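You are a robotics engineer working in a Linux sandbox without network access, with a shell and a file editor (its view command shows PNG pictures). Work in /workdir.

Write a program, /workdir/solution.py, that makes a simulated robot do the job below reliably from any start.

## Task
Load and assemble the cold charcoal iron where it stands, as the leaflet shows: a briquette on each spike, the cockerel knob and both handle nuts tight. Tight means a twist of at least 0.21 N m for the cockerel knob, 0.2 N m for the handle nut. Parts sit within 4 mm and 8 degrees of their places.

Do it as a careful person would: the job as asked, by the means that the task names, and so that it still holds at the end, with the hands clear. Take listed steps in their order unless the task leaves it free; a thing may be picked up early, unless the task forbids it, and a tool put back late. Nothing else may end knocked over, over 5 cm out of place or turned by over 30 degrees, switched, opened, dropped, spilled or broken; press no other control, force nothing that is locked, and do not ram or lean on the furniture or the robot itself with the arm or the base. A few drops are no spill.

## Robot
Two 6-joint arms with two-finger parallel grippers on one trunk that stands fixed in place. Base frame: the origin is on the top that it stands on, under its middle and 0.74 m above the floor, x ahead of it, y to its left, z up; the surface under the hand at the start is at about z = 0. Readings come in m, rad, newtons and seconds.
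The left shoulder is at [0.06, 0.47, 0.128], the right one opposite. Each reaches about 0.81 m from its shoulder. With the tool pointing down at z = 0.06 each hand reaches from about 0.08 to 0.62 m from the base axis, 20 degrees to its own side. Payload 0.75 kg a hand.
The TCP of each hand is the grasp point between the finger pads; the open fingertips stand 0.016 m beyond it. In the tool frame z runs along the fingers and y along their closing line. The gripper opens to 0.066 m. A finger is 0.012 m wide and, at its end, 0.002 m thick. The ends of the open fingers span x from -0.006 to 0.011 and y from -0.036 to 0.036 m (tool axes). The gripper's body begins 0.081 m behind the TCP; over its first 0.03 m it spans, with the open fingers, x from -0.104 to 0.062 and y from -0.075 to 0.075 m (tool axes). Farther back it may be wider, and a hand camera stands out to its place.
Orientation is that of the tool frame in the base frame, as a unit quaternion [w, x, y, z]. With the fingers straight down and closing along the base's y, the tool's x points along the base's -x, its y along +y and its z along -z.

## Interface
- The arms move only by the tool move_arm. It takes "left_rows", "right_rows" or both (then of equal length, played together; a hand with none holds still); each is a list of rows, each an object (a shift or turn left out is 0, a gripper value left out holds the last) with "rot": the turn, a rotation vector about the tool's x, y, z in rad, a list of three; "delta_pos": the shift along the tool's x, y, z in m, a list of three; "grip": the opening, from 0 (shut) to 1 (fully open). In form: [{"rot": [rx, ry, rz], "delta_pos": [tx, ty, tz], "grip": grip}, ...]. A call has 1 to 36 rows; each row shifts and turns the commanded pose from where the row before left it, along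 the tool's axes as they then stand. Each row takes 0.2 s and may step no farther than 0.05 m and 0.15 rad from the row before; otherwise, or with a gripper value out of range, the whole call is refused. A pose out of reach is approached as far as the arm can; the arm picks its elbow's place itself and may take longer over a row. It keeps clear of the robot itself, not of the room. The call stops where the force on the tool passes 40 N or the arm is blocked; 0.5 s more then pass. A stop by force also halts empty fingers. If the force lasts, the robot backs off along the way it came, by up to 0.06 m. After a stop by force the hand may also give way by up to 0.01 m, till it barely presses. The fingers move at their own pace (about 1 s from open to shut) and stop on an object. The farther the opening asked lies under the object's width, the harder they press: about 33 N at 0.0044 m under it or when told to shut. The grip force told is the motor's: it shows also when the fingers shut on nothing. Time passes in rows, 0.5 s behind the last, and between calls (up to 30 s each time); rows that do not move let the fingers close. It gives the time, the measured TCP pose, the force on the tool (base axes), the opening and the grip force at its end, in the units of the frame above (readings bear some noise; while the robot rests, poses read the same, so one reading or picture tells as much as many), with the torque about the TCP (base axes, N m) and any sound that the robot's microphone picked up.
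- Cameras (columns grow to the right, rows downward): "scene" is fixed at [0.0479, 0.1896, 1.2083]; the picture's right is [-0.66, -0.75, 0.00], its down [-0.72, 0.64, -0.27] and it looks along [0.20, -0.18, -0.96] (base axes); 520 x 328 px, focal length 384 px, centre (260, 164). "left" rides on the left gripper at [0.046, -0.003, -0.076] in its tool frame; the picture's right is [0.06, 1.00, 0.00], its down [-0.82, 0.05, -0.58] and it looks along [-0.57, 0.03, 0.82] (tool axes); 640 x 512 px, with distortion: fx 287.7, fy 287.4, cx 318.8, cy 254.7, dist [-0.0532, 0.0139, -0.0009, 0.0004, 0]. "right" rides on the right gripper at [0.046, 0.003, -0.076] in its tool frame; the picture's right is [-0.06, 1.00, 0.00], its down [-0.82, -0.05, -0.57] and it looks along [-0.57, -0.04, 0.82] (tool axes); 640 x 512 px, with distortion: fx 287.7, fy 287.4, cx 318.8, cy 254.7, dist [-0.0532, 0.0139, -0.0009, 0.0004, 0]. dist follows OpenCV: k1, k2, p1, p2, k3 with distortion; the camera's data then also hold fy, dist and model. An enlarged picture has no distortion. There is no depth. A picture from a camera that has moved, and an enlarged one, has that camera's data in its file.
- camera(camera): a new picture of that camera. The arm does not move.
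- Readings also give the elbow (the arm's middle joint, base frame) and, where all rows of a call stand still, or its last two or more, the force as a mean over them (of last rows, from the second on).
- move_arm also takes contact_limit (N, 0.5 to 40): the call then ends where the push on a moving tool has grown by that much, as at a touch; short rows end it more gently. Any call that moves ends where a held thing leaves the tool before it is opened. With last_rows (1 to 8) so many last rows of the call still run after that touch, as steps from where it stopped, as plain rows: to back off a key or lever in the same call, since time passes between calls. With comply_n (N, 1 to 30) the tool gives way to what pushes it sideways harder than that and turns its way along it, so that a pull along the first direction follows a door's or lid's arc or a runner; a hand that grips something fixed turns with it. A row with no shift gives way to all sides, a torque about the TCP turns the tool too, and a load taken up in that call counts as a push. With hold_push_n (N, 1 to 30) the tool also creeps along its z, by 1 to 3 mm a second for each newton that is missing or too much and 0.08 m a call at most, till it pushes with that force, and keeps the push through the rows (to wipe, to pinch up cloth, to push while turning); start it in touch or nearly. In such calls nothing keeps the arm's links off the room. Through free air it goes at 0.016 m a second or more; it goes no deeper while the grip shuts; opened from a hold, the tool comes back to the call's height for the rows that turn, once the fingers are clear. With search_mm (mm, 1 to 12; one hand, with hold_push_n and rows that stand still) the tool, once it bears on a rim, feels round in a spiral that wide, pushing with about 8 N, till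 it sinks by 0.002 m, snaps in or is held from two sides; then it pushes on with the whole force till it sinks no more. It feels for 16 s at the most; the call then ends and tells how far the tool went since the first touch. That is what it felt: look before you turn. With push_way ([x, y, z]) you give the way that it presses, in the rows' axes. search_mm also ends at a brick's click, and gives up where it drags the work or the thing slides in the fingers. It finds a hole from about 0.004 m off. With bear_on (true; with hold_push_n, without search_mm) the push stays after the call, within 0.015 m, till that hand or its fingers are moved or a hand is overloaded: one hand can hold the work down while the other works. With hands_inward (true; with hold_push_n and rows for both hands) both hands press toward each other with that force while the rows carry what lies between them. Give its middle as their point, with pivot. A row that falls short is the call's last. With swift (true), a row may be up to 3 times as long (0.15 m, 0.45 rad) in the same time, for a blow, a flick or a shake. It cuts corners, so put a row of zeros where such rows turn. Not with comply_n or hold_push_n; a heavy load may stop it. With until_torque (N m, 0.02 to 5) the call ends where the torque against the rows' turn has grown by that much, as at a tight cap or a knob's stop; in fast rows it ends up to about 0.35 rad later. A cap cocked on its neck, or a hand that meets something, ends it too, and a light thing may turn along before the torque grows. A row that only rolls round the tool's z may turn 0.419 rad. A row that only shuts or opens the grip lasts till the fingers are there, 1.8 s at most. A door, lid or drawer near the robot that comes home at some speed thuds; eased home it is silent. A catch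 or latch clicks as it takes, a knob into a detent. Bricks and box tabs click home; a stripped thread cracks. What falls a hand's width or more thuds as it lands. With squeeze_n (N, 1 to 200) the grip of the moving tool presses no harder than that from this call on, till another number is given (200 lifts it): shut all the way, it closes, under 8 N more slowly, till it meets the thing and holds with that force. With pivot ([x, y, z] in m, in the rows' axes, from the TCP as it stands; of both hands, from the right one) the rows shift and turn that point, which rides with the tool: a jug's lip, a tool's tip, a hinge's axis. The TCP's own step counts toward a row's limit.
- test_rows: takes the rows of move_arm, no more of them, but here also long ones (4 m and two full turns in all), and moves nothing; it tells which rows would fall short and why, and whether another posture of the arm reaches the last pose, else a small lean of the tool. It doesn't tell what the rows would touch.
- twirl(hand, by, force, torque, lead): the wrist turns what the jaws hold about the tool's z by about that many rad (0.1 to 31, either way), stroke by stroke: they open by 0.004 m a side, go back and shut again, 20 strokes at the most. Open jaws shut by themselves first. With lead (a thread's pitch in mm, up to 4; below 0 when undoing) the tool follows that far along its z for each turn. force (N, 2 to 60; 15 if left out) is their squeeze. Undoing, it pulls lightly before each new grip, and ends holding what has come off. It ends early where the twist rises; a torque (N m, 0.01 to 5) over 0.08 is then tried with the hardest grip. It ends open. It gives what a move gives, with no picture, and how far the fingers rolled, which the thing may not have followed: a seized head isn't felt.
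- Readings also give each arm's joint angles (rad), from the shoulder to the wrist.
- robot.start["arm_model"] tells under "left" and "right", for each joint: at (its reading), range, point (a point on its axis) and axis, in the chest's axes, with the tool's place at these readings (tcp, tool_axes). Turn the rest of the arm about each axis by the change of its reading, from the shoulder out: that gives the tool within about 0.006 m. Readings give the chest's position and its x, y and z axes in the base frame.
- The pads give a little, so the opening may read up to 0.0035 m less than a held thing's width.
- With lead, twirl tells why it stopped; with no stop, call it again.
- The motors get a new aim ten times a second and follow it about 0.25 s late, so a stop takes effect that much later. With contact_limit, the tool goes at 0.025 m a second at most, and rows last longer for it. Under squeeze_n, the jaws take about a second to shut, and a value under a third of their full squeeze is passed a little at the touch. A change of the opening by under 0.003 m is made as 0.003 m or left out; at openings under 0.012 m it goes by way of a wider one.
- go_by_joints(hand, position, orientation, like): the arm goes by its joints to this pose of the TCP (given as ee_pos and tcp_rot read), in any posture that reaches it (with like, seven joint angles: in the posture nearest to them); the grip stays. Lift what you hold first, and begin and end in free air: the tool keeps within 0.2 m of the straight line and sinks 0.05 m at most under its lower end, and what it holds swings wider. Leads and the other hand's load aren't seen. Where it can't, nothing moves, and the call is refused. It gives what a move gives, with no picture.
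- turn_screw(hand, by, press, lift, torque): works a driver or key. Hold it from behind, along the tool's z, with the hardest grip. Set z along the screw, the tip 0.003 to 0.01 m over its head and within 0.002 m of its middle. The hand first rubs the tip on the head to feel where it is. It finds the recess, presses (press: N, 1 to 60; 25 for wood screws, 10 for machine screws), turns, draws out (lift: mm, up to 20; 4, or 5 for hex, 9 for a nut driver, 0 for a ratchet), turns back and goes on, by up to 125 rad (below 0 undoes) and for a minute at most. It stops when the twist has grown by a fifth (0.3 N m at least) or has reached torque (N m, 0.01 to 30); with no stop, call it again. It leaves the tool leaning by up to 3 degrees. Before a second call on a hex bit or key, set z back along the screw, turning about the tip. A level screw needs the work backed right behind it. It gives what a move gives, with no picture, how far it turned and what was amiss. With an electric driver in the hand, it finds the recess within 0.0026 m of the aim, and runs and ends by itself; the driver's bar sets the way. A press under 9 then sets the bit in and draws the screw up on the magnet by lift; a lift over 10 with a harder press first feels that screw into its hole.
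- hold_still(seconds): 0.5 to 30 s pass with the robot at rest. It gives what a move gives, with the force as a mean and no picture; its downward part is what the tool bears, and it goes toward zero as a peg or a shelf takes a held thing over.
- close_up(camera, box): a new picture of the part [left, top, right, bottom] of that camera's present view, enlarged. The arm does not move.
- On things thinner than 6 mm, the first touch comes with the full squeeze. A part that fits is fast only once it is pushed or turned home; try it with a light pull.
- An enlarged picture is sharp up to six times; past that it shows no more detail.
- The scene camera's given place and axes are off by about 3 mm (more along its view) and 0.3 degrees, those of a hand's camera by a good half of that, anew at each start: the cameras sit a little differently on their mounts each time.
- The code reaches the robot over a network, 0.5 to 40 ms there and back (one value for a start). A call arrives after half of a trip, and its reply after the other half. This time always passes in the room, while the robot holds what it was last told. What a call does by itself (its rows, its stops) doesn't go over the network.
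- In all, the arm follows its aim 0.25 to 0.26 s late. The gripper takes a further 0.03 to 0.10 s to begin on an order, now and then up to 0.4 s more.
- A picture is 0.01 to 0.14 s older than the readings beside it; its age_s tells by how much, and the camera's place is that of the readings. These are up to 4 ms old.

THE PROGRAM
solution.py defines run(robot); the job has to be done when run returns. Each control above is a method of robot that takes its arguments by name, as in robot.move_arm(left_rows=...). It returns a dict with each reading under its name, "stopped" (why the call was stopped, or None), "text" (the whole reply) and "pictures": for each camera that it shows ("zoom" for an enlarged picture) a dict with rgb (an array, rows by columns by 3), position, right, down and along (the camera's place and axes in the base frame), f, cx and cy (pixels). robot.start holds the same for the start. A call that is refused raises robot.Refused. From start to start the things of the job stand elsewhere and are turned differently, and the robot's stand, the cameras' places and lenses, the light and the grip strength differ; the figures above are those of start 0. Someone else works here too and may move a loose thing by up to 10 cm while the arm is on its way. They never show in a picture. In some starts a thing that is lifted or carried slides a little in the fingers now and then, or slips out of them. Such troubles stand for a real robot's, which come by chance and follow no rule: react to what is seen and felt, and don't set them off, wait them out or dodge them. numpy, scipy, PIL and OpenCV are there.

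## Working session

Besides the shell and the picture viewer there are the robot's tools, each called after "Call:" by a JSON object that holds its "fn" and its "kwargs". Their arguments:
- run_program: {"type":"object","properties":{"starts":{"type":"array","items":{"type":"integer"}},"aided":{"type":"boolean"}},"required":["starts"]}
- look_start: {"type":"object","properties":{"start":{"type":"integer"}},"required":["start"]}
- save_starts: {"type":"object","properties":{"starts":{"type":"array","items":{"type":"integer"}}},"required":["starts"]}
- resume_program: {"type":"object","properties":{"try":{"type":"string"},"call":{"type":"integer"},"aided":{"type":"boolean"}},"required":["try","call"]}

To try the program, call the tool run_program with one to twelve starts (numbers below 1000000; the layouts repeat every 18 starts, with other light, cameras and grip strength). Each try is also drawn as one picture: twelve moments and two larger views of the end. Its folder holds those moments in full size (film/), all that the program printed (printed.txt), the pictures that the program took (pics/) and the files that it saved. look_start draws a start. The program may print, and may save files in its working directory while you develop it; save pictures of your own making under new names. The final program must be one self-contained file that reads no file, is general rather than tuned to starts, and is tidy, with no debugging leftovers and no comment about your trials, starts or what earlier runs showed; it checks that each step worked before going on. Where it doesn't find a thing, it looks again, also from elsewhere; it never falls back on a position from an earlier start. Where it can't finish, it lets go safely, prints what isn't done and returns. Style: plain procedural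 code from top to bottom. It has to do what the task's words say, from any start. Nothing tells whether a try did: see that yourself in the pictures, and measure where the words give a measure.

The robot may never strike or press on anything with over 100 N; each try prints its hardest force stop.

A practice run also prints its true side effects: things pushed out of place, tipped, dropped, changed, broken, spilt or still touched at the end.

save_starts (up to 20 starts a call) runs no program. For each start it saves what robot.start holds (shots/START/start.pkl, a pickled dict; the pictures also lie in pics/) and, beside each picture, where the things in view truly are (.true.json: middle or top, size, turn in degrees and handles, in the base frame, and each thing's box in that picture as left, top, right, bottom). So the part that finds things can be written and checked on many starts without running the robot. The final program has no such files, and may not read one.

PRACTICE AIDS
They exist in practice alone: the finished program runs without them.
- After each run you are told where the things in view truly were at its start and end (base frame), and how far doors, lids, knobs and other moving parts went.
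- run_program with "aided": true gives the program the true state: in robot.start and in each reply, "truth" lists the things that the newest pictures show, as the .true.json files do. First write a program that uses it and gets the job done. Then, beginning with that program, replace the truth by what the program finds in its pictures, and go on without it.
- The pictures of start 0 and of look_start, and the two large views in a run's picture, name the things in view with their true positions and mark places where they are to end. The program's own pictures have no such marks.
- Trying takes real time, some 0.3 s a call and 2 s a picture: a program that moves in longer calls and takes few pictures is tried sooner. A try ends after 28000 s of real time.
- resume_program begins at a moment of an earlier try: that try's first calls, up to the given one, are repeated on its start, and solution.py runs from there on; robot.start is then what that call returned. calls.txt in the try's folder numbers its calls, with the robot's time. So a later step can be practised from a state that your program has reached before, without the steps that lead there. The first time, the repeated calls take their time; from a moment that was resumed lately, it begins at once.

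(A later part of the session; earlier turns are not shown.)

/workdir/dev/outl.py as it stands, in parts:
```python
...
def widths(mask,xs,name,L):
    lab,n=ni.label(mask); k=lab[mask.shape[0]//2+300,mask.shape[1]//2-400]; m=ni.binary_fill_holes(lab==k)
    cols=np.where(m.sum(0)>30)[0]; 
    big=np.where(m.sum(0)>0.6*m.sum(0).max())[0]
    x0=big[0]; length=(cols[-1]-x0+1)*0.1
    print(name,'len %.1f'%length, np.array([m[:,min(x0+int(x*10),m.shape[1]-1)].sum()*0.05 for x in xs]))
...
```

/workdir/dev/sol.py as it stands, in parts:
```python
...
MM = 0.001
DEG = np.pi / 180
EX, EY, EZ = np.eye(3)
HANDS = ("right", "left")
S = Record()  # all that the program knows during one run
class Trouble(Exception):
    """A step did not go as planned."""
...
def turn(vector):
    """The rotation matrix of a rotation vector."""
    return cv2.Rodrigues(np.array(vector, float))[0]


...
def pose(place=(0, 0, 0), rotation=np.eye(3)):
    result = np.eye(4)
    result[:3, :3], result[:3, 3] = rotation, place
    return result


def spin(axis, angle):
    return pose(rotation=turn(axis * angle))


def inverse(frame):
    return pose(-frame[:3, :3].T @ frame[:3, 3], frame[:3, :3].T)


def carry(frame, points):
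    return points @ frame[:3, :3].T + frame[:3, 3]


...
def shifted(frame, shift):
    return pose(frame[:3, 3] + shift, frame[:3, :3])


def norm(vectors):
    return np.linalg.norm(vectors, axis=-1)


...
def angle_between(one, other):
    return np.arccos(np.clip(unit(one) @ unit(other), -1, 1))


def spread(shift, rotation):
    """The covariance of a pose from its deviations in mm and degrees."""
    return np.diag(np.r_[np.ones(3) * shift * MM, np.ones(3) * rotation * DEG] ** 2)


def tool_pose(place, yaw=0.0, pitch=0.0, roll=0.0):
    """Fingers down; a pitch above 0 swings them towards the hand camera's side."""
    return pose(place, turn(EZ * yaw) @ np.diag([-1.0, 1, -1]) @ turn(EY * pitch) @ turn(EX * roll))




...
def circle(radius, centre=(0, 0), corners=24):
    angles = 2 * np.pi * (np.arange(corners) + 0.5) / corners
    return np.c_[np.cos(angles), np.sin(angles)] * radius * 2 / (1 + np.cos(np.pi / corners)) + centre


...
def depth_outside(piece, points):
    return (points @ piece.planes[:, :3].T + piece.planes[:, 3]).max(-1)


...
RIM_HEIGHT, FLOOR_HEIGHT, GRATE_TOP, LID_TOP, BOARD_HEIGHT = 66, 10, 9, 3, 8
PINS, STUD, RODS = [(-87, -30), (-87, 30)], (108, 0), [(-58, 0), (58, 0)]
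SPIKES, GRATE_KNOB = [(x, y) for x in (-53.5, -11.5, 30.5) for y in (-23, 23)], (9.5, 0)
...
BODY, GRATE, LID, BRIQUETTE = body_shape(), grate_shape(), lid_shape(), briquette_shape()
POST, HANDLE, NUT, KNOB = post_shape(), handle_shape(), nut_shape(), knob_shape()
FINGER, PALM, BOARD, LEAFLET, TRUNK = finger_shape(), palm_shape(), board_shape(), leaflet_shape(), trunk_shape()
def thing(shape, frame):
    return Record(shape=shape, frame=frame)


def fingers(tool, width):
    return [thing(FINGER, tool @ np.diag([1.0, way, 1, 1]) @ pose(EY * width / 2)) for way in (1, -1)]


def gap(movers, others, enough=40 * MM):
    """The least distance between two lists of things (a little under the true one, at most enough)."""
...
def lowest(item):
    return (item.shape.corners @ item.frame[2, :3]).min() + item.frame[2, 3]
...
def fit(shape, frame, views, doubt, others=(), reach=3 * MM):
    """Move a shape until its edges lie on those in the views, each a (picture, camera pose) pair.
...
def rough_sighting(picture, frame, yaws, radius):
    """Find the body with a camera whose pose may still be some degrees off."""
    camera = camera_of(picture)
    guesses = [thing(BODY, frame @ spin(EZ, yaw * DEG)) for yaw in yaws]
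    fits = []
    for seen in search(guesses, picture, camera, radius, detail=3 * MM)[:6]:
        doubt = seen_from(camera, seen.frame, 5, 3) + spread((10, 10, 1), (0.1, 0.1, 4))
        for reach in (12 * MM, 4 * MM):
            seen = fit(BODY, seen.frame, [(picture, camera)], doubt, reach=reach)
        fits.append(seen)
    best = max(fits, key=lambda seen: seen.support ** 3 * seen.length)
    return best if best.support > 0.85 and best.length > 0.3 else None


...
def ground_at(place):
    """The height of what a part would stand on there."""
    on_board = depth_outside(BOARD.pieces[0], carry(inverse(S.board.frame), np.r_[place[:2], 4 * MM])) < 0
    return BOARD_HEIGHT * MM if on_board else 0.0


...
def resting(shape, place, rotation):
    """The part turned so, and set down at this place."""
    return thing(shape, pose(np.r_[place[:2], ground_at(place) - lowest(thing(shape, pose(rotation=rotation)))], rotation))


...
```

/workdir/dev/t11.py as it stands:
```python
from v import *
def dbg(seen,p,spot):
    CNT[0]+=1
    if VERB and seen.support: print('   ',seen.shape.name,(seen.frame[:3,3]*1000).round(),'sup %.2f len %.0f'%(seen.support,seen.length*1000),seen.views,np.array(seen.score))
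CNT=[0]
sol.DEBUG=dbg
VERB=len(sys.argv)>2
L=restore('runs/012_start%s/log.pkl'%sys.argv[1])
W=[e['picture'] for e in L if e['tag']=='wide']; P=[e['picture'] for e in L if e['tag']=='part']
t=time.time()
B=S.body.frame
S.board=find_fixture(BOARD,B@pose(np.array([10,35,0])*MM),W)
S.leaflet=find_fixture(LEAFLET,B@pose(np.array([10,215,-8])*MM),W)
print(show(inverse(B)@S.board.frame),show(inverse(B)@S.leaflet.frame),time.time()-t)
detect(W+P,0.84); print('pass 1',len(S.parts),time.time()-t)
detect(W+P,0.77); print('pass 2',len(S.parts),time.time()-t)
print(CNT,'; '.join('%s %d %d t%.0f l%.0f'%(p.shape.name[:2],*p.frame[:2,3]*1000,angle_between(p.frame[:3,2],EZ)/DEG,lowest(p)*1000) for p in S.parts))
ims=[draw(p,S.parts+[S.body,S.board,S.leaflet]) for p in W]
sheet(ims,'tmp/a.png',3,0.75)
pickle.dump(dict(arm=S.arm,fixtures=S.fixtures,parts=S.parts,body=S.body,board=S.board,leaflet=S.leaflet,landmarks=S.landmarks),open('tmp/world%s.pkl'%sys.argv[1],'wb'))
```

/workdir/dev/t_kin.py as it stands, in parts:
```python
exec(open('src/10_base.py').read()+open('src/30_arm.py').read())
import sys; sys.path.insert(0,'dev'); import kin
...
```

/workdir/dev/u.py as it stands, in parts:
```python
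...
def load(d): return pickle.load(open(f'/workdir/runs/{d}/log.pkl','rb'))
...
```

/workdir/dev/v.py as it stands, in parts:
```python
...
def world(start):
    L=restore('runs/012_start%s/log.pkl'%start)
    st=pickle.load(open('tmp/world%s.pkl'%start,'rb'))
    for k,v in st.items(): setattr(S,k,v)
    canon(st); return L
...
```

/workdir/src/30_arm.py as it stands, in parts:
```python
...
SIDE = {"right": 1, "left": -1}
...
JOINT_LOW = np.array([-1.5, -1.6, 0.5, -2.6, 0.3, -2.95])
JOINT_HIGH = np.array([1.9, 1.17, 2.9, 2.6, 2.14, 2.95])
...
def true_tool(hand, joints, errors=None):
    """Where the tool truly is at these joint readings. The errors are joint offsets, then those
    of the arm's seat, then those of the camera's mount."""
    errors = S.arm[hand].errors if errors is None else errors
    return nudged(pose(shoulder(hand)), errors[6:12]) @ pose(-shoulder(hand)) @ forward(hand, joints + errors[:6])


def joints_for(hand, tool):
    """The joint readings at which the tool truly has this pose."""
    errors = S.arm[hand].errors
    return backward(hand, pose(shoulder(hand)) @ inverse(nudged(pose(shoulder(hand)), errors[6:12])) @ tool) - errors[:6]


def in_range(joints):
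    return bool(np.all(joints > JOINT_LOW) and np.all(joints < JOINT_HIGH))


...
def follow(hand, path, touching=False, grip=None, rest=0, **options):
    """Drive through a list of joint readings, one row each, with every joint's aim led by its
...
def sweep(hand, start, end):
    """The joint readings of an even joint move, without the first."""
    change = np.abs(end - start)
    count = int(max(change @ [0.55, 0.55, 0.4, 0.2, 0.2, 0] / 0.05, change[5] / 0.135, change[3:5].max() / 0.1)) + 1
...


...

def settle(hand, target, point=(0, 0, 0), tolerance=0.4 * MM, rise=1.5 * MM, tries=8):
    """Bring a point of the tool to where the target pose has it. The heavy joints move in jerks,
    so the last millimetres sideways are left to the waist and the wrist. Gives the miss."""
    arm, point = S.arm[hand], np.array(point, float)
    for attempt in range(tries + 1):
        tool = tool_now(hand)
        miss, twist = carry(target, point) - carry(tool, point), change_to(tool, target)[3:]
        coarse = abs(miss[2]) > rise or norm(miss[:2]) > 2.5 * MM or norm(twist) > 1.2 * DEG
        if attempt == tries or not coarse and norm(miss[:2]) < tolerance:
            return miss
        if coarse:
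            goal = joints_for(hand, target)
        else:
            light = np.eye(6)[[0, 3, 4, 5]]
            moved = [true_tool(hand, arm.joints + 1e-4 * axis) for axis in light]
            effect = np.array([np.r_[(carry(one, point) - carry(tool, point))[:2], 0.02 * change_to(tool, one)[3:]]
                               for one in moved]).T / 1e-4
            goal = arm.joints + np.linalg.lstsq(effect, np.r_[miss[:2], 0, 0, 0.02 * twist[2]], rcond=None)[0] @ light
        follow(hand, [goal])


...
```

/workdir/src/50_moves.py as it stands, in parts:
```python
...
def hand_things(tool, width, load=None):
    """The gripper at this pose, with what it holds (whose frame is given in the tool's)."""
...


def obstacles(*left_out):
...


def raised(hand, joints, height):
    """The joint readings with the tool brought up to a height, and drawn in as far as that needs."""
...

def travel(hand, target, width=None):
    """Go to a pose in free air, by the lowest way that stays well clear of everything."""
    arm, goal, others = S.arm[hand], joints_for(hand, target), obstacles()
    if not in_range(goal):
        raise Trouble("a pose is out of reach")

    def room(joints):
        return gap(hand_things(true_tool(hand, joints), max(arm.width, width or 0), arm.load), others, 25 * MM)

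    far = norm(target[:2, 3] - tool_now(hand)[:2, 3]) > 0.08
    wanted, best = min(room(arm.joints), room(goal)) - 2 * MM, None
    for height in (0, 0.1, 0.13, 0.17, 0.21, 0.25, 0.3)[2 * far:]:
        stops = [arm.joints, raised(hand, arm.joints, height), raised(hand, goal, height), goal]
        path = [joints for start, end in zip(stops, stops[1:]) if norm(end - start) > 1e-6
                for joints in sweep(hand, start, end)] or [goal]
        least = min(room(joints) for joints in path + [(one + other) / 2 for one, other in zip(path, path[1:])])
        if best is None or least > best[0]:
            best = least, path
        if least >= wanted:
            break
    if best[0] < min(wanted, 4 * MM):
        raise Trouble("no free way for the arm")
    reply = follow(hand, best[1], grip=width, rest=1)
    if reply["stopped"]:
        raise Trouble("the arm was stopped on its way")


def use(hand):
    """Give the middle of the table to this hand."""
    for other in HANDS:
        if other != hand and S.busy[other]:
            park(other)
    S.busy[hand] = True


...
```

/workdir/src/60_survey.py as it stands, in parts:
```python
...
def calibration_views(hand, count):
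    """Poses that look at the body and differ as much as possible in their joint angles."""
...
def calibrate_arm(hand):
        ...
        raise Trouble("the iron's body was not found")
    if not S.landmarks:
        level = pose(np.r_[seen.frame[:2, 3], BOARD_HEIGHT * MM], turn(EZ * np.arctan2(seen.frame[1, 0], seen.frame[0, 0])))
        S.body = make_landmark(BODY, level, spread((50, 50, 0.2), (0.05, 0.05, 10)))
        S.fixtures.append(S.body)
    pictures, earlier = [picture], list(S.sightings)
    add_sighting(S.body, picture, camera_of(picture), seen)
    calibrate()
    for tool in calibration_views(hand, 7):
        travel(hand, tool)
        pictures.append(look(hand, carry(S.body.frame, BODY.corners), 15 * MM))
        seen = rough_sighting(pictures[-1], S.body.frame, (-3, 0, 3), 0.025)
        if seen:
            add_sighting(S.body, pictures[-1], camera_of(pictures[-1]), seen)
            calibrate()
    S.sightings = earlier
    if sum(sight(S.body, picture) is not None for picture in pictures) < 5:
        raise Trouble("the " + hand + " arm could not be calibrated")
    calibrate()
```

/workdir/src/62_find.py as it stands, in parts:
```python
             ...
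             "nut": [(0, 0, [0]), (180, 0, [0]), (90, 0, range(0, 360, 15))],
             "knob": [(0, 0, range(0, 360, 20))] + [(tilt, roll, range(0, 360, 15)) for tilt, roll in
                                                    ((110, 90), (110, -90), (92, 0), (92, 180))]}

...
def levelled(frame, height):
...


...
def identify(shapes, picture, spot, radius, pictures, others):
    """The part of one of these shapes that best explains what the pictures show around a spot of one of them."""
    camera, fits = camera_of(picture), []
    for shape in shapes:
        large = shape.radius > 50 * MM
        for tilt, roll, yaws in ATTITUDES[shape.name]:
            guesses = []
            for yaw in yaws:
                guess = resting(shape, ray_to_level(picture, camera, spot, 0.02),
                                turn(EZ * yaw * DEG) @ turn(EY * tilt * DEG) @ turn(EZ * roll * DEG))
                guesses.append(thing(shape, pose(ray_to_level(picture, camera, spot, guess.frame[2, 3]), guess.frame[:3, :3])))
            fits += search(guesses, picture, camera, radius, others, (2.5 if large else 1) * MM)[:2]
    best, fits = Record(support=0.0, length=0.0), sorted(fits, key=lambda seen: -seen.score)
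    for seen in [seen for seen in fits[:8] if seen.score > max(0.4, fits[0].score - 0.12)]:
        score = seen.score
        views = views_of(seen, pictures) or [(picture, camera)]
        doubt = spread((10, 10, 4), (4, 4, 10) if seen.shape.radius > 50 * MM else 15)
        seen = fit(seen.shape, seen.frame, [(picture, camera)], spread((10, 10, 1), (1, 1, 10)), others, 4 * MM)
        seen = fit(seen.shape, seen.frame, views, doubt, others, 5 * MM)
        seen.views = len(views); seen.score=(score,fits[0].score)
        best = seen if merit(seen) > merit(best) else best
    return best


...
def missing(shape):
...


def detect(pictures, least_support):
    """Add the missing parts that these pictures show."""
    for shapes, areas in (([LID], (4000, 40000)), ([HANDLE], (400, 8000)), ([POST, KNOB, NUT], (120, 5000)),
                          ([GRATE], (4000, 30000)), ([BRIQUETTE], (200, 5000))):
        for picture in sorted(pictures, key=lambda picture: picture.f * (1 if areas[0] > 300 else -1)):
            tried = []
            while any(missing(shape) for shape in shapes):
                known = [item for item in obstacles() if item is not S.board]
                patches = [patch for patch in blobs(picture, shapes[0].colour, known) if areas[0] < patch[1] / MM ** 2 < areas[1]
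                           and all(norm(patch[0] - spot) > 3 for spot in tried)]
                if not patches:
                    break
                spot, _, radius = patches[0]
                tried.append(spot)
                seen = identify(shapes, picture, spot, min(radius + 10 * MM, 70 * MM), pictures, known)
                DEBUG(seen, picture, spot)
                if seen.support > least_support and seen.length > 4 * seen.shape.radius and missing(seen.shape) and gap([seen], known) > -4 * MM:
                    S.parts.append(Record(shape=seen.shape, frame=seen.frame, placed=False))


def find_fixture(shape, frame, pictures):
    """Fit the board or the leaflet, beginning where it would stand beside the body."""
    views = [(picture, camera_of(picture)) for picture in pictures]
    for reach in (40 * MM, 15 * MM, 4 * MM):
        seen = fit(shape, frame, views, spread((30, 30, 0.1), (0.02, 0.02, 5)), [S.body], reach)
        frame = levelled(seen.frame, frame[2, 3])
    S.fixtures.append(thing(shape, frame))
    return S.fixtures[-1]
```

```bash
cd /workdir && python - <<'EOF'
s=open('src/62_find.py').read()
s=s.replace('''             "knob": [(0, 0, range(0, 360, 20))] + [(tilt, roll, range(0, 360, 15)) for tilt, roll in
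                                                    ((110, 90), (110, -90), (92, 0), (92, 180))]}''','''             "knob": [(0, 0, range(0, 360, 20))] + [(90, roll, range(0, 360, 15)) for roll in range(0, 360, 60)]
             + [(tilt, roll, range(0, 360, 15)) for tilt in (110, 128) for roll in (90, -90)]}''')
s=s.replace('''                if seen.support > least_support and seen.length > 4 * seen.shape.radius and missing(seen.shape) and gap([seen], known) > -4 * MM:
                    S.parts.append(Record(shape=seen.shape, frame=seen.frame, placed=False))
''','''                if seen.support > least_support and seen.length > 4 * seen.shape.radius and gap([seen], known) > -4 * MM:
                    S.parts.append(Record(shape=seen.shape, frame=seen.frame, support=seen.support, placed=False))
                    if missing(seen.shape) < 0:
                        forget(min(loose(seen.shape), key=lambda part: part.support))
''')
s=s.replace('''def detect(''','''def loose(shape):
    return [part for part in S.parts if part.shape is shape and not part.placed]


def forget(part):
    S.parts = [other for other in S.parts if other is not part]


def detect(''')
s=s.replace('''    for reach in (40 * MM, 15 * MM, 4 * MM):
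        seen = fit(shape, frame, views, spread((30, 30, 0.1), (0.02, 0.02, 5)), [S.body], reach)
        frame = levelled(seen.frame, frame[2, 3])
    S.fixtures.append(thing(shape, frame))
''','''    fits = []
    for reaches in ((50, 15, 4), (25, 10, 4), (10, 4)):
        seen = thing(shape, frame)
        for reach in reaches:
            seen = fit(shape, levelled(seen.frame, frame[2, 3]), views, spread((30, 30, 0.1), (0.02, 0.02, 5)), [S.body], reach * MM)
        fits.append(seen)
    S.fixtures.append(thing(shape, levelled(max(fits, key=lambda seen: seen.support).frame, frame[2, 3])))
''')
s=s.replace("for seen in fits[:8] if","for seen in fits[:10] if")
open('src/62_find.py','w').write(s)
EOF
export OMP_NUM_THREADS=1 OPENBLAS_NUM_THREADS=1; python dev/t11.py 0 | head -1 & sleep 3; python dev/t11.py 4 v | grep -v "briq\|grate" | head -30; wait
```

```text
[10.4  34.85 -0.  ] [ 0.07  0.01 -0.01] [-11.6 215.3  -8. ] [-1.72  0.01 -0.01] 3.6808207035064697
[10.61 34.9  -0.  ] [ 0.07  0.01 -0.  ] [ 10.05 217.26  -8.  ] [-0.03  0.01 -0.  ] 3.918776512145996
    lid [428. 191.   8.] sup 0.97 len 3139 3 [0.45 0.46]
    handle [ 420. -386.   18.] sup 0.99 len 1215 3 [0.68 0.68]
    nut [ 441. -175.   17.] sup 0.90 len 648 3 [0.94 0.94]
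    post [507. -55.  35.] sup 0.94 len 653 3 [0.6  0.64]
    post [ 459. -244.   36.] sup 0.92 len 655 3 [0.81 0.81]
    knob [507.  72.  23.] sup 0.91 len 676 3 [0.64 0.64]
    nut [ 317. -430.   17.] sup 0.90 len 401 2 [0.92 0.92]
pass 1 14 13.005877494812012
pass 2 14 13.006470441818237
[23] li 427 191 t0 l8; ha 420 -386 t0 l8; nu 441 -175 t1 l9; po 507 -54 t0 l8; po 458 -244 t0 l9; kn 507 72 t125 l1; nu 316 -429 t0 l9; gr 238 203 t0 l14; br 503 -284 t0 l8; br 297 -377 t0 l9; br 158 -232 t0 l0; br 183 -382 t91 l1; br 256 -290 t0 l9; br 115 -288 t0 l0
```

```bash
cd /workdir && python - <<'EOF'
s=open('src/50_moves.py').read()
a=s.index('def travel('); b=s.index('def use(')
s=s[:a]+'''def ways(hand, start, goal):
    """Lists of stops between two joint readings, the most direct first."""
    far = norm(true_tool(hand, start)[:2, 3] - true_tool(hand, goal)[:2, 3]) > 0.08
    heights = (0, 0.06, 0.1, 0.13, 0.17, 0.21, 0.25, 0.3)[3 * far:]
    for height in heights:
        yield [start, raised(hand, start, height), raised(hand, goal, height), goal]
    middle = joints_for(hand, tool_pose((0.3, -0.2 * SIDE[hand], 0.26)))
    for height in heights[::2]:
        up, over = raised(hand, start, height), raised(hand, goal, height)
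        yield [start, up, np.r_[middle[:5], up[5]], np.r_[middle[:5], over[5]], over, goal]


def travel(hand, target, width=None):
    """Go to a pose in free air, by the lowest way that stays well clear of everything."""
    arm, goal = S.arm[hand], joints_for(hand, target)
    others = obstacles(arm.load and arm.load.part)
    if not in_range(goal):
        raise Trouble("a pose is out of reach")

    def room(joints):
        return gap(hand_things(true_tool(hand, joints), max(arm.width, width or 0), arm.load), others, 25 * MM)

    wanted = min(room(arm.joints), room(goal)) - 2 * MM
    best, best_path = min(wanted, 5 * MM) - 1e-6, None
    for stops in ways(hand, arm.joints, goal):
        path = [joints for start, end in zip(stops, stops[1:]) if norm(end - start) > 1e-6
                for joints in sweep(hand, start, end)] or [goal]
        least = wanted
        for one, other in zip([arm.joints] + path, path):
            least = min(least, room(other), room((one + other) / 2)) if least > best else least
        if least > best:
            best, best_path = least, path
        if best >= wanted:
            break
    if best_path is None:
        raise Trouble("no free way for the arm")
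    if follow(hand, best_path, grip=width, rest=1)["stopped"]:
        raise Trouble("the arm was stopped on its way")


'''+s[b:]
open('src/50_moves.py','w').write(s)

s=open('src/30_arm.py').read()
s=s.replace('''def settle(hand, target, point=(0, 0, 0), tolerance=0.4 * MM, rise=1.5 * MM, tries=8):
    """Bring a point of the tool to where the target pose has it. The heavy joints move in jerks,
    so the last millimetres sideways are left to the waist and the wrist. Gives the miss."""''','''def settle(hand, target, point=(0, 0, 0), lever=0.0, tolerance=0.4 * MM, rise=1.5 * MM, tries=8):
    """Bring a point of the tool, and all within a lever's length of it, to where the target pose has it.
    The heavy joints move in jerks, so the last millimetres sideways are left to the waist and the wrist."""''')
s=s.replace('''not coarse and norm(miss[:2]) < tolerance:''','''not coarse and max(norm(miss[:2]), abs(twist[2]) * lever) < tolerance:''')
open('src/30_arm.py','w').write(s)

s=open('src/60_survey.py').read()
s=s.replace('''        travel(hand, tool)
        pictures.append''','''        try:
            travel(hand, tool)
        except Trouble:
            continue
        pictures.append''')
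s=s.replace("calibration_views(hand, 7)","calibration_views(hand, 8)")
open('src/60_survey.py','w').write(s)
EOF
cat > src/70_plan.py <<'EOF'


# ---------------------------------------------------------------- planning how to take a part and put it down

def turns_about(axis, step):
    return [spin(axis, angle * DEG) for angle in range(0, 360, step)]


def flipped(turns):
    return turns + [one @ spin(EX, np.pi) for one in turns]


def make_grips(points, widths, pitches, tip):
    """Tool poses in a part's frame, with the fingertips some mm beyond a point. widths tells for each yaw
    of the jaws what they meet."""
    return [Record(frame=tool_pose(np.array(point) * MM, yaw * DEG, pitch * DEG) @ pose(EZ * (tip - 16) * MM),
                   width=width * MM, pitch=pitch, cost=abs(pitch) / 30 + 0.3 * rank + 0.5 * (width > min(widths.values())))
            for rank, point in enumerate(points) for yaw, width in widths.items() for pitch in pitches]


GENTLE, STEEP = (0, 6, -6, 12, -12, 18, -18, 25, -25), [angle * way for angle in range(32, 100, 5) for way in (1, -1)]
ALL_ROUND = range(0, 360, 15)
GRIPS = {"lid": make_grips([(0, 0, 15)], dict.fromkeys(ALL_ROUND, 20), GENTLE, 8),
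         "grate": make_grips([(*GRATE_KNOB, 41)], dict.fromkeys(ALL_ROUND, 14), GENTLE, 9),
         "handle": make_grips([(0, 0, 0), (12, 0, 0), (-12, 0, 0)], {0: 27.8}, GENTLE + (32, -32), 6),
         "briquette": make_grips([(0, 0, 13)], {90: 24.6, 0: 28.4}, GENTLE + tuple(STEEP), 7),
         "post": make_grips([(0, 0, 25)], {0: 22}, GENTLE + tuple(STEEP), 9),
         "nut": make_grips([(0, 0, 2.5)], {0: 25.8}, GENTLE + tuple(STEEP), 6),
         "knob": make_grips([(0, 0, 2)], {0: 26}, GENTLE + tuple(STEEP), 6)}
# The turns of a part that make no difference to a grip or to its place.
SAME = {"lid": [pose()], "grate": [pose()], "handle": flipped(turns_about(EZ, 180)), "briquette": flipped(turns_about(EZ, 60)),
        "post": flipped(turns_about(EZ, 10)), "nut": turns_about(EZ, 10), "knob": turns_about(EZ, 10)}


def strain(hand, tool, lift):
    """How awkward a pose and the one above it are for the arm; infinite if it cannot take them."""
    if tool[2, 2] > -0.5:
        return np.inf
    joints = np.array([joints_for(hand, tool), joints_for(hand, shifted(tool, EZ * lift))])
    spare = np.minimum(joints - JOINT_LOW, JOINT_HIGH - joints).min(0)
    if spare.min() < 0.04:
        return np.inf
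    return 2 * np.clip(1 - spare / 0.3, 0, 1).sum() + 0.1 * abs(joints[0, 5]) + 0.3 * abs(joints[0, 3])


def crowding(tool, width, others, part):
    """How tight it is for the open gripper at this pose; infinite if it has no room."""
    body = gap([thing(PALM, tool)], others + [part], 20 * MM)
    tips = gap(fingers(tool, width), others, 6 * MM) if body > 5 * MM else 0
    return (20 * MM - body) / (8 * MM) + (6 * MM - tips) / (3 * MM) if tips > 1.2 * MM else np.inf


def best_stand(hand, tools, lift, width, others, part_at):
    """The easiest of these tool poses, with its cost."""
    best = np.inf, None
    for cost, tool in sorted(((strain(hand, tool, lift), tool) for tool in tools), key=lambda entry: entry[0]):
        if cost >= best[0]:
            break
        cost += crowding(tool, width, others, part_at(tool))
        best = (cost, tool) if cost < best[0] else best
    return best


def picks_of(part, frame):
    """For each hand and grip, the easiest way to take the part where it has this pose; the best first."""
    others, picks = obstacles(part), []
    for hand in HANDS:
        for grip in GRIPS[part.shape.name]:
            tools = [frame @ same @ grip.frame for same in SAME[part.shape.name]]
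            cost, tool = best_stand(hand, tools, 40 * MM, grip.width + 9 * MM, others, lambda tool: thing(part.shape, frame))
            if tool is not None:
                picks.append(Record(hand=hand, grip=grip, tool=tool, cost=cost + grip.cost, held=inverse(tool) @ frame))
    return sorted(picks, key=lambda pick: pick.cost)


def plan_move(part, picks, goals, lift, straight=False):
    """The best of these picks with which the part can be lowered by lift into one of the goal poses.
    A straight move keeps the tool along the part's axis."""
    others, best = obstacles(part), None
    for pick in picks:
        if best and pick.cost >= best.cost:
            break
        if pick.grip.pitch == 0 or not straight:
            tools = [goal @ same @ pick.grip.frame for goal in goals for same in SAME[part.shape.name]]
            cost, tool = best_stand(pick.hand, tools, lift, pick.grip.width + 6 * MM, others,
                                    lambda tool: thing(part.shape, tool @ pick.held))
            if tool is not None and (best is None or pick.cost + cost < best.cost):
                best = Record(hand=pick.hand, grip=pick.grip, pick=pick.tool, goal=tool @ pick.held, cost=pick.cost + cost)
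    return best
EOF
cat > dev/t13.py <<'EOF'
from v import *
st=sys.argv[1]
L=world(st)
B=S.body.frame
def at(x,y,z,yaw=0): return B@pose(np.array([x,y,z])*MM,turn(EZ*yaw*DEG))
jobs=[(GRATE,at(0.7,0,10),65,False)]+[(BRIQUETTE,at(x+.7,y,40),65,False) for x,y in SPIKES]+[(LID,at(0,0,66),30,False),(KNOB,at(108,0,77),30,True)]+[(POST,at(x,y,96.5),105,False) for x,y in RODS]+[(HANDLE,at(0,0,134),50,False)]+[(NUT,at(x,y,152),32,True) for x,y in RODS]
for shape,goal,lift,straight in jobs:
    part=loose(shape)[0]; t=time.time()
    picks=picks_of(part,part.frame); t1=time.time()-t
    m=plan_move(part,picks,[goal],lift*MM,straight)
    print(shape.name,(part.frame[:2,3]*1000).round(),'tilt %.0f'%(angle_between(part.frame[:3,2],EZ)/DEG),len(picks),'%.1fs %.1fs'%(t1,time.time()-t-t1),m and (m.hand,m.grip.pitch,m.grip.width,round(m.cost,1),joints_for(m.hand,m.goal@inverse(part.frame)@m.pick)))
    part.frame=goal; part.placed=True
EOF
export OMP_NUM_THREADS=1 OPENBLAS_NUM_THREADS=1; python dev/t13.py 0; python dev/t13.py 10
```

```text
grate [255. 215.] tilt 0 201 0.6s 0.1s ('left', -12, 0.014, np.float64(0.7), array([ 1.1 ,  0.74,  0.99, -0.03,  1.22,  0.07]))
briquette [ 307. -227.] tilt 0 39 0.6s 0.4s ('right', 0, 0.0246, np.float64(1.4), array([ 1.12,  0.72,  1.  , -0.02,  1.39,  1.07]))
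briquette [ 295. -338.] tilt 0 40 0.3s 0.4s ('right', 12, 0.0246, np.float64(2.1), array([ 1.12,  0.73,  1.  , -0.21,  1.29, -2.04]))
briquette [ 179. -268.] tilt 91 23 0.4s 0.1s ('right', 42, 0.028399999999999998, np.float64(9.0), array([0.81, 0.69, 1.25, 0.7 , 1.42, 1.1 ]))
briquette [ 207. -378.] tilt 0 40 0.2s 0.0s ('right', 6, 0.0246, np.float64(0.4), array([0.97, 0.71, 1.02, 0.07, 1.44, 0.91]))
briquette [ 247. -226.] tilt 0 45 0.5s 0.1s ('right', 0, 0.0246, np.float64(0.4), array([ 1.04,  0.45,  1.47, -0.02,  1.19,  0.99]))
briquette [ 125. -284.] tilt 0 41 0.2s 0.1s ('right', 0, 0.0246, np.float64(0.5), array([ 0.96,  0.53,  1.34, -0.02,  1.25,  0.91]))
lid [422. 193.] tilt 0 78 0.7s 0.1s ('left', 25, 0.02, np.float64(2.6), array([ 1.24,  0.73,  0.96, -0.44,  1.34, -1.82]))
knob [ 433. -101.] tilt 110 2 0.2s 0.0s None
post [408. -47.] tilt 0 35 1.4s 0.0s ('right', -18, 0.022, np.float64(0.9), array([ 1.09,  0.49,  1.22, -0.03,  1.1 , -0.  ]))
post [499. -45.] tilt 0 30 0.6s 0.0s ('right', -18, 0.022, np.float64(0.6), array([ 0.96,  0.16,  1.72,  0.02,  0.93, -0.16]))
handle [ 511. -389.] tilt 6 30 0.2s 0.0s ('right', 0, 0.027800000000000002, np.float64(1.3), array([ 1.04,  0.54,  1.05, -0.02,  1.53, -0.59]))
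nut [ 433. -205.] tilt 1 17 2.5s 0.0s None
nut [ 379. -305.] tilt 1 17 2.0s 0.2s ('right', 0, 0.0258, np.float64(0.8), array([ 0.97,  0.34,  1.3 , -0.02,  1.48,  0.04]))
grate [195. 286.] tilt 0 196 0.6s 0.1s ('left', 0, 0.014, np.float64(0.3), array([ 1.14,  0.64,  1.15, -0.01,  1.38,  2.47]))
briquette [ 503. -288.] tilt 90 0 0.3s 0.0s None
briquette [ 290. -262.] tilt 0 40 0.4s 0.2s ('right', -18, 0.0246, np.float64(2.1), array([1.12, 0.65, 1.17, 0.04, 1.06, 0.04]))
briquette [ 298. -343.] tilt 0 40 0.3s 0.1s ('right', -6, 0.0246, np.float64(0.4), array([ 1.2 ,  0.64,  1.16, -0.03,  1.36,  1.17]))
briquette [ 139. -320.] tilt 0 39 0.2s 0.2s ('right', 6, 0.0246, np.float64(1.2), array([ 1.12,  0.71,  1.02, -0.03,  1.41, -2.06]))
briquette [ 134. -154.] tilt 90 23 0.5s 0.1s None
briquette [ 227. -355.] tilt 0 40 0.2s 0.1s ('right', 0, 0.0246, np.float64(0.5), array([1.04, 0.6 , 1.22, 0.07, 1.36, 0.99]))
lid [379. 244.] tilt 0 78 0.6s 0.3s ('left', 0, 0.02, np.float64(2.6), array([ 1.13,  0.58,  1.15, -0.01,  1.44,  0.89]))
knob [422.  31.] tilt 110 0 0.2s 0.0s None
post [ 395. -108.] tilt 0 33 1.2s 0.0s ('right', -25, 0.022, np.float64(1.0), array([ 1.17,  0.5 ,  1.23, -0.  ,  1.03,  0.1 ]))
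post [ 437. -175.] tilt 0 25 0.7s 0.0s ('right', 0, 0.022, np.float64(0.1), array([ 1.06,  0.42,  1.29,  0.07,  1.47, -0.04]))
handle [ 443. -250.] tilt 3 29 0.2s 0.0s ('right', 6, 0.027800000000000002, np.float64(1.7), array([1.09, 0.55, 1.03, 0.12, 1.51, 2.61]))
nut [ 444. -130.] tilt 1 21 2.2s 0.0s None
nut [ 394. -329.] tilt 1 19 1.5s 0.2s ('right', 0, 0.0258, np.float64(0.6), array([ 1.06,  0.41,  1.18,  0.07,  1.59, -0.04]))
```

```bash
cd /workdir && python - <<'EOF'
s=open('src/70_plan.py').read()
a=s.index('def strain(')
s=s[:a].replace("for angle in range(32, 100, 5) for way","for angle in [*range(32, 100, 5), 110, 125, 140] for way").replace("[(0, 0, 13)], {90","[(0, 0, 13)], {90")+'''RIGHTS_ITSELF = {"knob": 30, "nut": 15, "briquette": 10}  # from a lean of so many degrees, when let go


def strain(hand, tool, lift):
    """How awkward a pose and the one above it are for the arm; infinite if it cannot take them."""
    if tool[2, 2] > -0.5:
        return np.inf
    joints = np.array([joints_for(hand, tool), joints_for(hand, shifted(tool, EZ * lift))])
    spare = np.minimum(joints - JOINT_LOW, JOINT_HIGH - joints).min(0)
    if spare.min() < 0.04:
        return np.inf
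    return 2 * np.clip(1 - spare / 0.3, 0, 1).sum() + 0.1 * abs(joints[0, 5]) + 0.3 * abs(joints[0, 3])


def crowding(tool, width, others, part):
    """How tight it is for the open gripper at this pose; infinite if it has no room."""
    if lowest(thing(PALM, tool)) < 6 * MM:
        return np.inf
    tips = gap(fingers(tool, width), others, 6 * MM)
    palm = gap([thing(PALM, tool)], others + [part], 20 * MM) if tips > 1.2 * MM else 0
    return (20 * MM - palm) / (8 * MM) + (6 * MM - tips) / (3 * MM) if palm > 6 * MM else np.inf


def easiest(hand, part, choices, lift, width):
    """Of these choices, each a tool pose, the part's pose and an extra cost, the easiest, with its whole cost."""
    best, others = (None, None, np.inf), obstacles(part)
    for tool, frame, cost in sorted(((tool, frame, cost + strain(hand, tool, lift)) for tool, frame, cost in choices),
                                    key=lambda choice: choice[2]):
        if cost >= best[2]:
            break
        cost += crowding(tool, width, others, thing(part.shape, frame))
        best = (tool, frame, cost) if cost < best[2] else best
    return best


def picks_of(part, frame, steepest=180):
    """For each hand and grip, the easiest way to take the part where it has this pose; the best first."""
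    picks = []
    for hand in HANDS:
        for grip in [grip for grip in GRIPS[part.shape.name] if abs(grip.pitch) <= steepest]:
            choices = [(frame @ same @ grip.frame, frame, grip.cost) for same in SAME[part.shape.name]]
            tool, _, cost = easiest(hand, part, choices, HOVER, grip.width + 8 * MM)
            if tool is not None:
                picks.append(Record(hand=hand, grip=grip, cost=cost, tool=tool, held=inverse(tool) @ frame))
    return sorted(picks, key=lambda pick: pick.cost)


def best_move(part, picks, goals_of, lift):
    """The best of these picks with which the part can be lowered by lift into a goal.
    goals_of gives for a pick the poses to choose from, each with an extra cost."""
    best = None
    for pick in picks:
        if best and pick.cost >= best.cost:
            break
        choices = [(goal @ inverse(pick.held), goal, pick.cost + extra) for goal, extra in goals_of(pick)]
        _, goal, cost = easiest(pick.hand, part, choices, lift, pick.grip.width + 6 * MM)
        if goal is not None and (best is None or cost < best.cost):
            best = Record(**{**vars(pick), "goal": goal, "cost": cost, "part": part, "final": False})
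    return best


def final_move(part, picks, step):
    """A move into the part's place. What is screwed on is held along its axis."""
    goals = [(S.body.frame @ step.seat @ same, 0) for same in SAME[part.shape.name]]
    picks = [pick for pick in picks if abs(pick.grip.pitch) <= (0 if step.torque else 32)]
    move = best_move(part, picks, lambda pick: goals, step.depth + 18 * MM)
    if move:
        move.final = True
    return move


def standing_move(part, picks, spot):
    """A move that stands the part upright at a free spot."""
    def goals_of(pick):
        pitch = pick.grip.pitch
        leans = [lean for lean in range(0, RIGHTS_ITSELF.get(part.shape.name, 0) + 1, 5) if lean == 0 or abs(pitch) - lean > 35]
        return [(resting(part.shape, spot, (tool_pose(spot, yaw * DEG, (pitch - np.sign(pitch) * lean) * DEG) @ pick.held)[:3, :3]).frame,
                 lean / 10) for lean in leans if abs(pitch) - lean < 60 for yaw in range(0, 360, 30)]
    return best_move(part, picks, goals_of, HOVER)


def free_spots(part, count):
    """Places with level ground and room all round, the roomiest and nearest first, and well apart."""
    others, ranked, spots = [item for item in obstacles(part) if item is not S.board], [], []
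    for x in np.arange(0.14, 0.5, 0.02):
        for y in np.arange(-0.4, 0.3, 0.02):
            spot = np.array([x, y, ground_at([x, y]) + 0.03])
            rim_points = spot[:2] + circle(part.shape.radius + 12 * MM, corners=8)
            room = gap([thing(NUT, pose(spot + 0.1 * EZ))], [], 1) and min(
                depth_outside(piece, carry(inverse(other.frame), spot - 0.018 * EZ)) for other in others for piece in other.shape.pieces)
            if room > part.shape.radius + 22 * MM and len({ground_at(point) for point in rim_points}) == 1 and \\
                    gap([resting(part.shape, spot, np.eye(3))], [S.board]) > -1 * MM:
                ranked.append((0.15 * norm(spot[:2] - part.frame[:2, 3]) - min(room, 0.09), spot))
    for _, spot in sorted(ranked, key=lambda entry: entry[0]):
        if all(norm(spot - other) > 0.07 for other in spots):
            spots.append(spot)
    return spots[:count]


def staging_move(part, picks, step, spots):
    """A move that stands the part where a hand can take it into its place."""
    best = None
    for spot in spots:
        move = standing_move(part, picks, spot)
        onward = move and final_move(part, picks_of(part, resting(part.shape, spot, np.eye(3)).frame, 0 if step.torque else 18), step)
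        if onward and (best is None or move.cost + onward.cost < best.cost):
            best, move.cost = move, move.cost + onward.cost
    return best


def turning_move(part, picks, step, spots):
    """A move that only shifts and turns the part, so that it can be stood upright afterwards."""
    best = None
    for spot in spots:
        for yaw in range(0, 360, 30):
            frame = resting(part.shape, spot, turn(EZ * yaw * DEG) @ part.frame[:3, :3]).frame
            move = best_move(part, picks, lambda pick: [(frame, 0)], HOVER)
            onward = move and (standing_move(part, picks_of(part, frame), spot) if step else Record(cost=0))
            if onward and (best is None or move.cost + onward.cost < best.cost):
                best, move.cost = move, move.cost + onward.cost
        if best:
            return best


def next_move(step):
    """What to do next for a step: put a part in its place, or first make that possible."""
    parts = [(part, picks_of(part, part.frame)) for part in loose(step.shape)]
    moves = [move for move in (final_move(part, picks, step) for part, picks in parts) if move]
    if moves:
        return min(moves, key=lambda move: move.cost)
    for prepare in (staging_move, turning_move):
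        for part, picks in parts:
            move = picks and prepare(part, picks, step, free_spots(part, 10))
            if move:
                return move
    for part, _ in parts:
        for other in sorted((other for other in S.parts if other is not part and not other.placed),
                            key=lambda other: gap([other], [part], 0.1))[:2]:
            move = turning_move(other, picks_of(other, other.frame), None, free_spots(other, 10))
            if move:
                return move
    raise Trouble("no way to take a " + step.shape.name)
'''
s=s.replace("GENTLE, STEEP =","HOVER = 40 * MM\nGENTLE, STEEP =")
s=s.replace('''            room = gap([thing(NUT, pose(spot + 0.1 * EZ))], [], 1) and min(
                depth_outside(piece, carry(inverse(other.frame), spot - 0.018 * EZ)) for other in others for piece in other.shape.pieces)
''','''            room = norm(crowd - spot[:2]).min()
''')
s=s.replace('''    others, ranked, spots = [item for item in obstacles(part) if item is not S.board], [], []
''','''    crowd = np.vstack([carry(item.frame, item.shape.skin) for item in obstacles(part)])
    crowd, ranked, spots = crowd[crowd[:, 2] > (BOARD_HEIGHT + 1) * MM, :2], [], []
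''')
s=s.replace('''len({ground_at(point) for point in rim_points}) == 1 and \\
                    gap([resting(part.shape, spot, np.eye(3))], [S.board]) > -1 * MM:''','''len({ground_at(point) for point in rim_points}) == 1 and \\
                    gap([resting(part.shape, spot, np.eye(3))], obstacles(part, S.board)) > -0.1 * MM:''')
open('src/70_plan.py','w').write(s)
EOF
cat > src/90_main.py <<'EOF'


# ---------------------------------------------------------------- the job

def make_step(shape, place, depth, guide, torque=0.0):
    """A part's seat in the body's frame, how far above it the part first meets what guides it, and its twist."""
    return Record(shape=shape, seat=pose(np.array(place, float) * MM), depth=depth * MM, guide=guide, torque=torque, part=None)


def make_steps():
    lid_top = RIM_HEIGHT + LID_TOP
    return ([make_step(GRATE, (0.7, 0, FLOOR_HEIGHT), 50, BODY)]
            + [make_step(BRIQUETTE, (x, y, FLOOR_HEIGHT + GRATE_TOP + 21), 19, GRATE) for x, y in SPIKES]
            + [make_step(LID, (0, 0, RIM_HEIGHT), 15, BODY), make_step(KNOB, (*STUD, lid_top + 8), 12, BODY, 0.21)]
            + [make_step(POST, (*rod, lid_top + 27.5), 92, LID) for rod in RODS]
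            + [make_step(HANDLE, (0, 0, lid_top + 65), 37, LID)]
            + [make_step(NUT, (*rod, lid_top + 83), 17, LID, 0.2) for rod in RODS])
EOF
cat > dev/t13.py <<'EOF'
from v import *
st=sys.argv[1]
L=world(st)
tot=time.time()
for step in make_steps():
  for k in range(5):
    t=time.time()
    try: m=next_move(step)
    except Trouble as e: print(e); break
    part=m.part
    if not m.final or m.cost>2.5 or time.time()-t>4: print(st,part.shape.name,(part.frame[:2,3]*1000).round(),'tilt %.0f'%(angle_between(part.frame[:3,2],EZ)/DEG),'%.1fs'%(time.time()-t),m.hand,m.grip.pitch,round(m.cost,1),'FINAL' if m.final else '-> %s tilt %.0f'%((m.goal[:2,3]*1000).round(),angle_between(m.goal[:3,2],EZ)/DEG))
    part.frame=m.goal
    if m.final: part.placed=True; break
    if angle_between(m.goal[:3,2],EZ)<40*DEG: part.frame=resting(part.shape,m.goal[:3,3],np.eye(3)).frame
print('total',time.time()-tot)
EOF
export OMP_NUM_THREADS=1 OPENBLAS_NUM_THREADS=1; (python dev/t13.py 0; python dev/t13.py 10) > tmp/o1.txt 2>&1 & sleep 2;  (python dev/t13.py 14; python dev/t13.py 4)> tmp/o2.txt 2>&1; wait; cat tmp/o1.txt tmp/o2.txt
```

```text
0 briquette [ 247. -226.] tilt 0 4.0s right 0 1.5 FINAL
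0 briquette [ 179. -268.] tilt 91 5.3s right -57 4.8 -> [ 320. -380.] tilt 0
0 lid [422. 193.] tilt 0 1.0s left 25 2.6 FINAL
0 knob [ 433. -101.] tilt 110 16.0s right -110 12.7 -> [ 280. -260.] tilt 110
0 knob [ 280. -260.] tilt 110 9.9s right 67 9.0 -> [ 340. -380.] tilt 25
0 knob [ 340. -380.] tilt 0 1.9s right 0 2.6 FINAL
0 nut [ 433. -205.] tilt 1 49.5s right 0 1.9 -> [ 440. -220.] tilt 1
0 nut [ 440. -220.] tilt 0 46.7s right 0 2.0 -> [ 440. -220.] tilt 0
0 nut [ 440. -220.] tilt 0 47.9s right 0 2.0 -> [ 440. -220.] tilt 0
0 nut [ 440. -220.] tilt 0 47.2s right 0 2.0 -> [ 440. -220.] tilt 0
0 nut [ 440. -220.] tilt 0 47.5s right 0 2.0 -> [ 440. -220.] tilt 0
0 nut [ 379. -305.] tilt 1 5.4s right 0 0.8 FINAL
total 296.21556282043457
10 briquette [ 134. -154.] tilt 90 3.6s right -57 5.2 -> [ 220. -280.] tilt 180
10 handle [ 443. -250.] tilt 3 0.9s right 0 1.7 -> [ 320. -240.] tilt 3
10 briquette [ 503. -288.] tilt 90 2.8s right -67 5.4 -> [ 220. -300.] tilt 170
10 lid [379. 244.] tilt 0 1.3s left 0 2.6 FINAL
10 knob [422.  31.] tilt 110 12.0s left 110 11.4 -> [400. 180.] tilt 110
10 knob [400. 180.] tilt 110 9.1s left 67 9.3 -> [ 220. -160.] tilt 25
10 knob [ 220. -160.] tilt 0 3.5s right 0 2.7 FINAL
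10 nut [ 444. -130.] tilt 1 8.6s right 37 7.4 -> [440.  80.] tilt 0
10 nut [440.  80.] tilt 0 4.3s left 0 1.1 FINAL
total 64.27304196357727
14 briquette [ 247. -350.] tilt 0 4.9s right 0 1.5 FINAL
14 briquette [ 312. -222.] tilt 0 4.0s right -18 2.1 FINAL
14 lid [422. 198.] tilt 0 1.0s left 25 2.9 FINAL
14 knob [ 427. -165.] tilt 110 4.3s right 72 10.4 -> [ 260. -240.] tilt 30
14 knob [ 260. -240.] tilt 0 2.8s right 0 2.6 FINAL
14 post [532.  90.] tilt 46 14.9s left -82 5.4 -> [460. 100.] tilt 46
14 nut [ 508. -205.] tilt 1 44.8s right 6 3.2 -> [ 480. -200.] tilt 1
14 nut [ 480. -200.] tilt 0 42.9s right 0 2.2 -> [ 480. -200.] tilt 0
14 nut [ 480. -200.] tilt 0 43.8s right 0 2.2 -> [ 480. -200.] tilt 0
14 nut [ 480. -200.] tilt 0 42.2s right 0 2.2 -> [ 480. -200.] tilt 0
14 nut [ 480. -200.] tilt 0 42.5s right 0 2.2 -> [ 480. -200.] tilt 0
14 nut [ 480. -200.] tilt 0 4.3s right 0 1.1 FINAL
total 262.09629011154175
4 briquette [ 183. -382.] tilt 91 3.6s right -62 5.4 -> [ 260. -340.] tilt 5
4 lid [428. 191.] tilt 0 1.1s left 25 2.7 FINAL
4 knob [507.  72.] tilt 125 5.4s left -140 15.5 -> [460. 100.] tilt 125
4 knob [460. 100.] tilt 125 10.5s left 92 11.8 -> [460. 100.] tilt 125
4 knob [460. 100.] tilt 125 10.8s left 82 11.7 -> [460. 100.] tilt 125
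4 knob [460. 100.] tilt 125 10.9s left 82 11.7 -> [460. 100.] tilt 125
4 knob [460. 100.] tilt 125 10.5s left 82 11.7 -> [460. 100.] tilt 125
4 nut [ 441. -175.] tilt 1 44.8s right 0 1.8 -> [ 440. -220.] tilt 1
4 nut [ 440. -220.] tilt 0 42.9s right 0 2.0 -> [ 440. -220.] tilt 0
4 nut [ 440. -220.] tilt 0 41.1s right 0 2.0 -> [ 440. -220.] tilt 0
4 nut [ 440. -220.] tilt 0 43.8s right 0 2.0 -> [ 440. -220.] tilt 0
4 nut [ 440. -220.] tilt 0 44.2s right 0 2.0 -> [ 440. -220.] tilt 0
4 nut [ 317. -430.] tilt 0 4.5s right 0 0.8 FINAL
total 288.63193368911743
```

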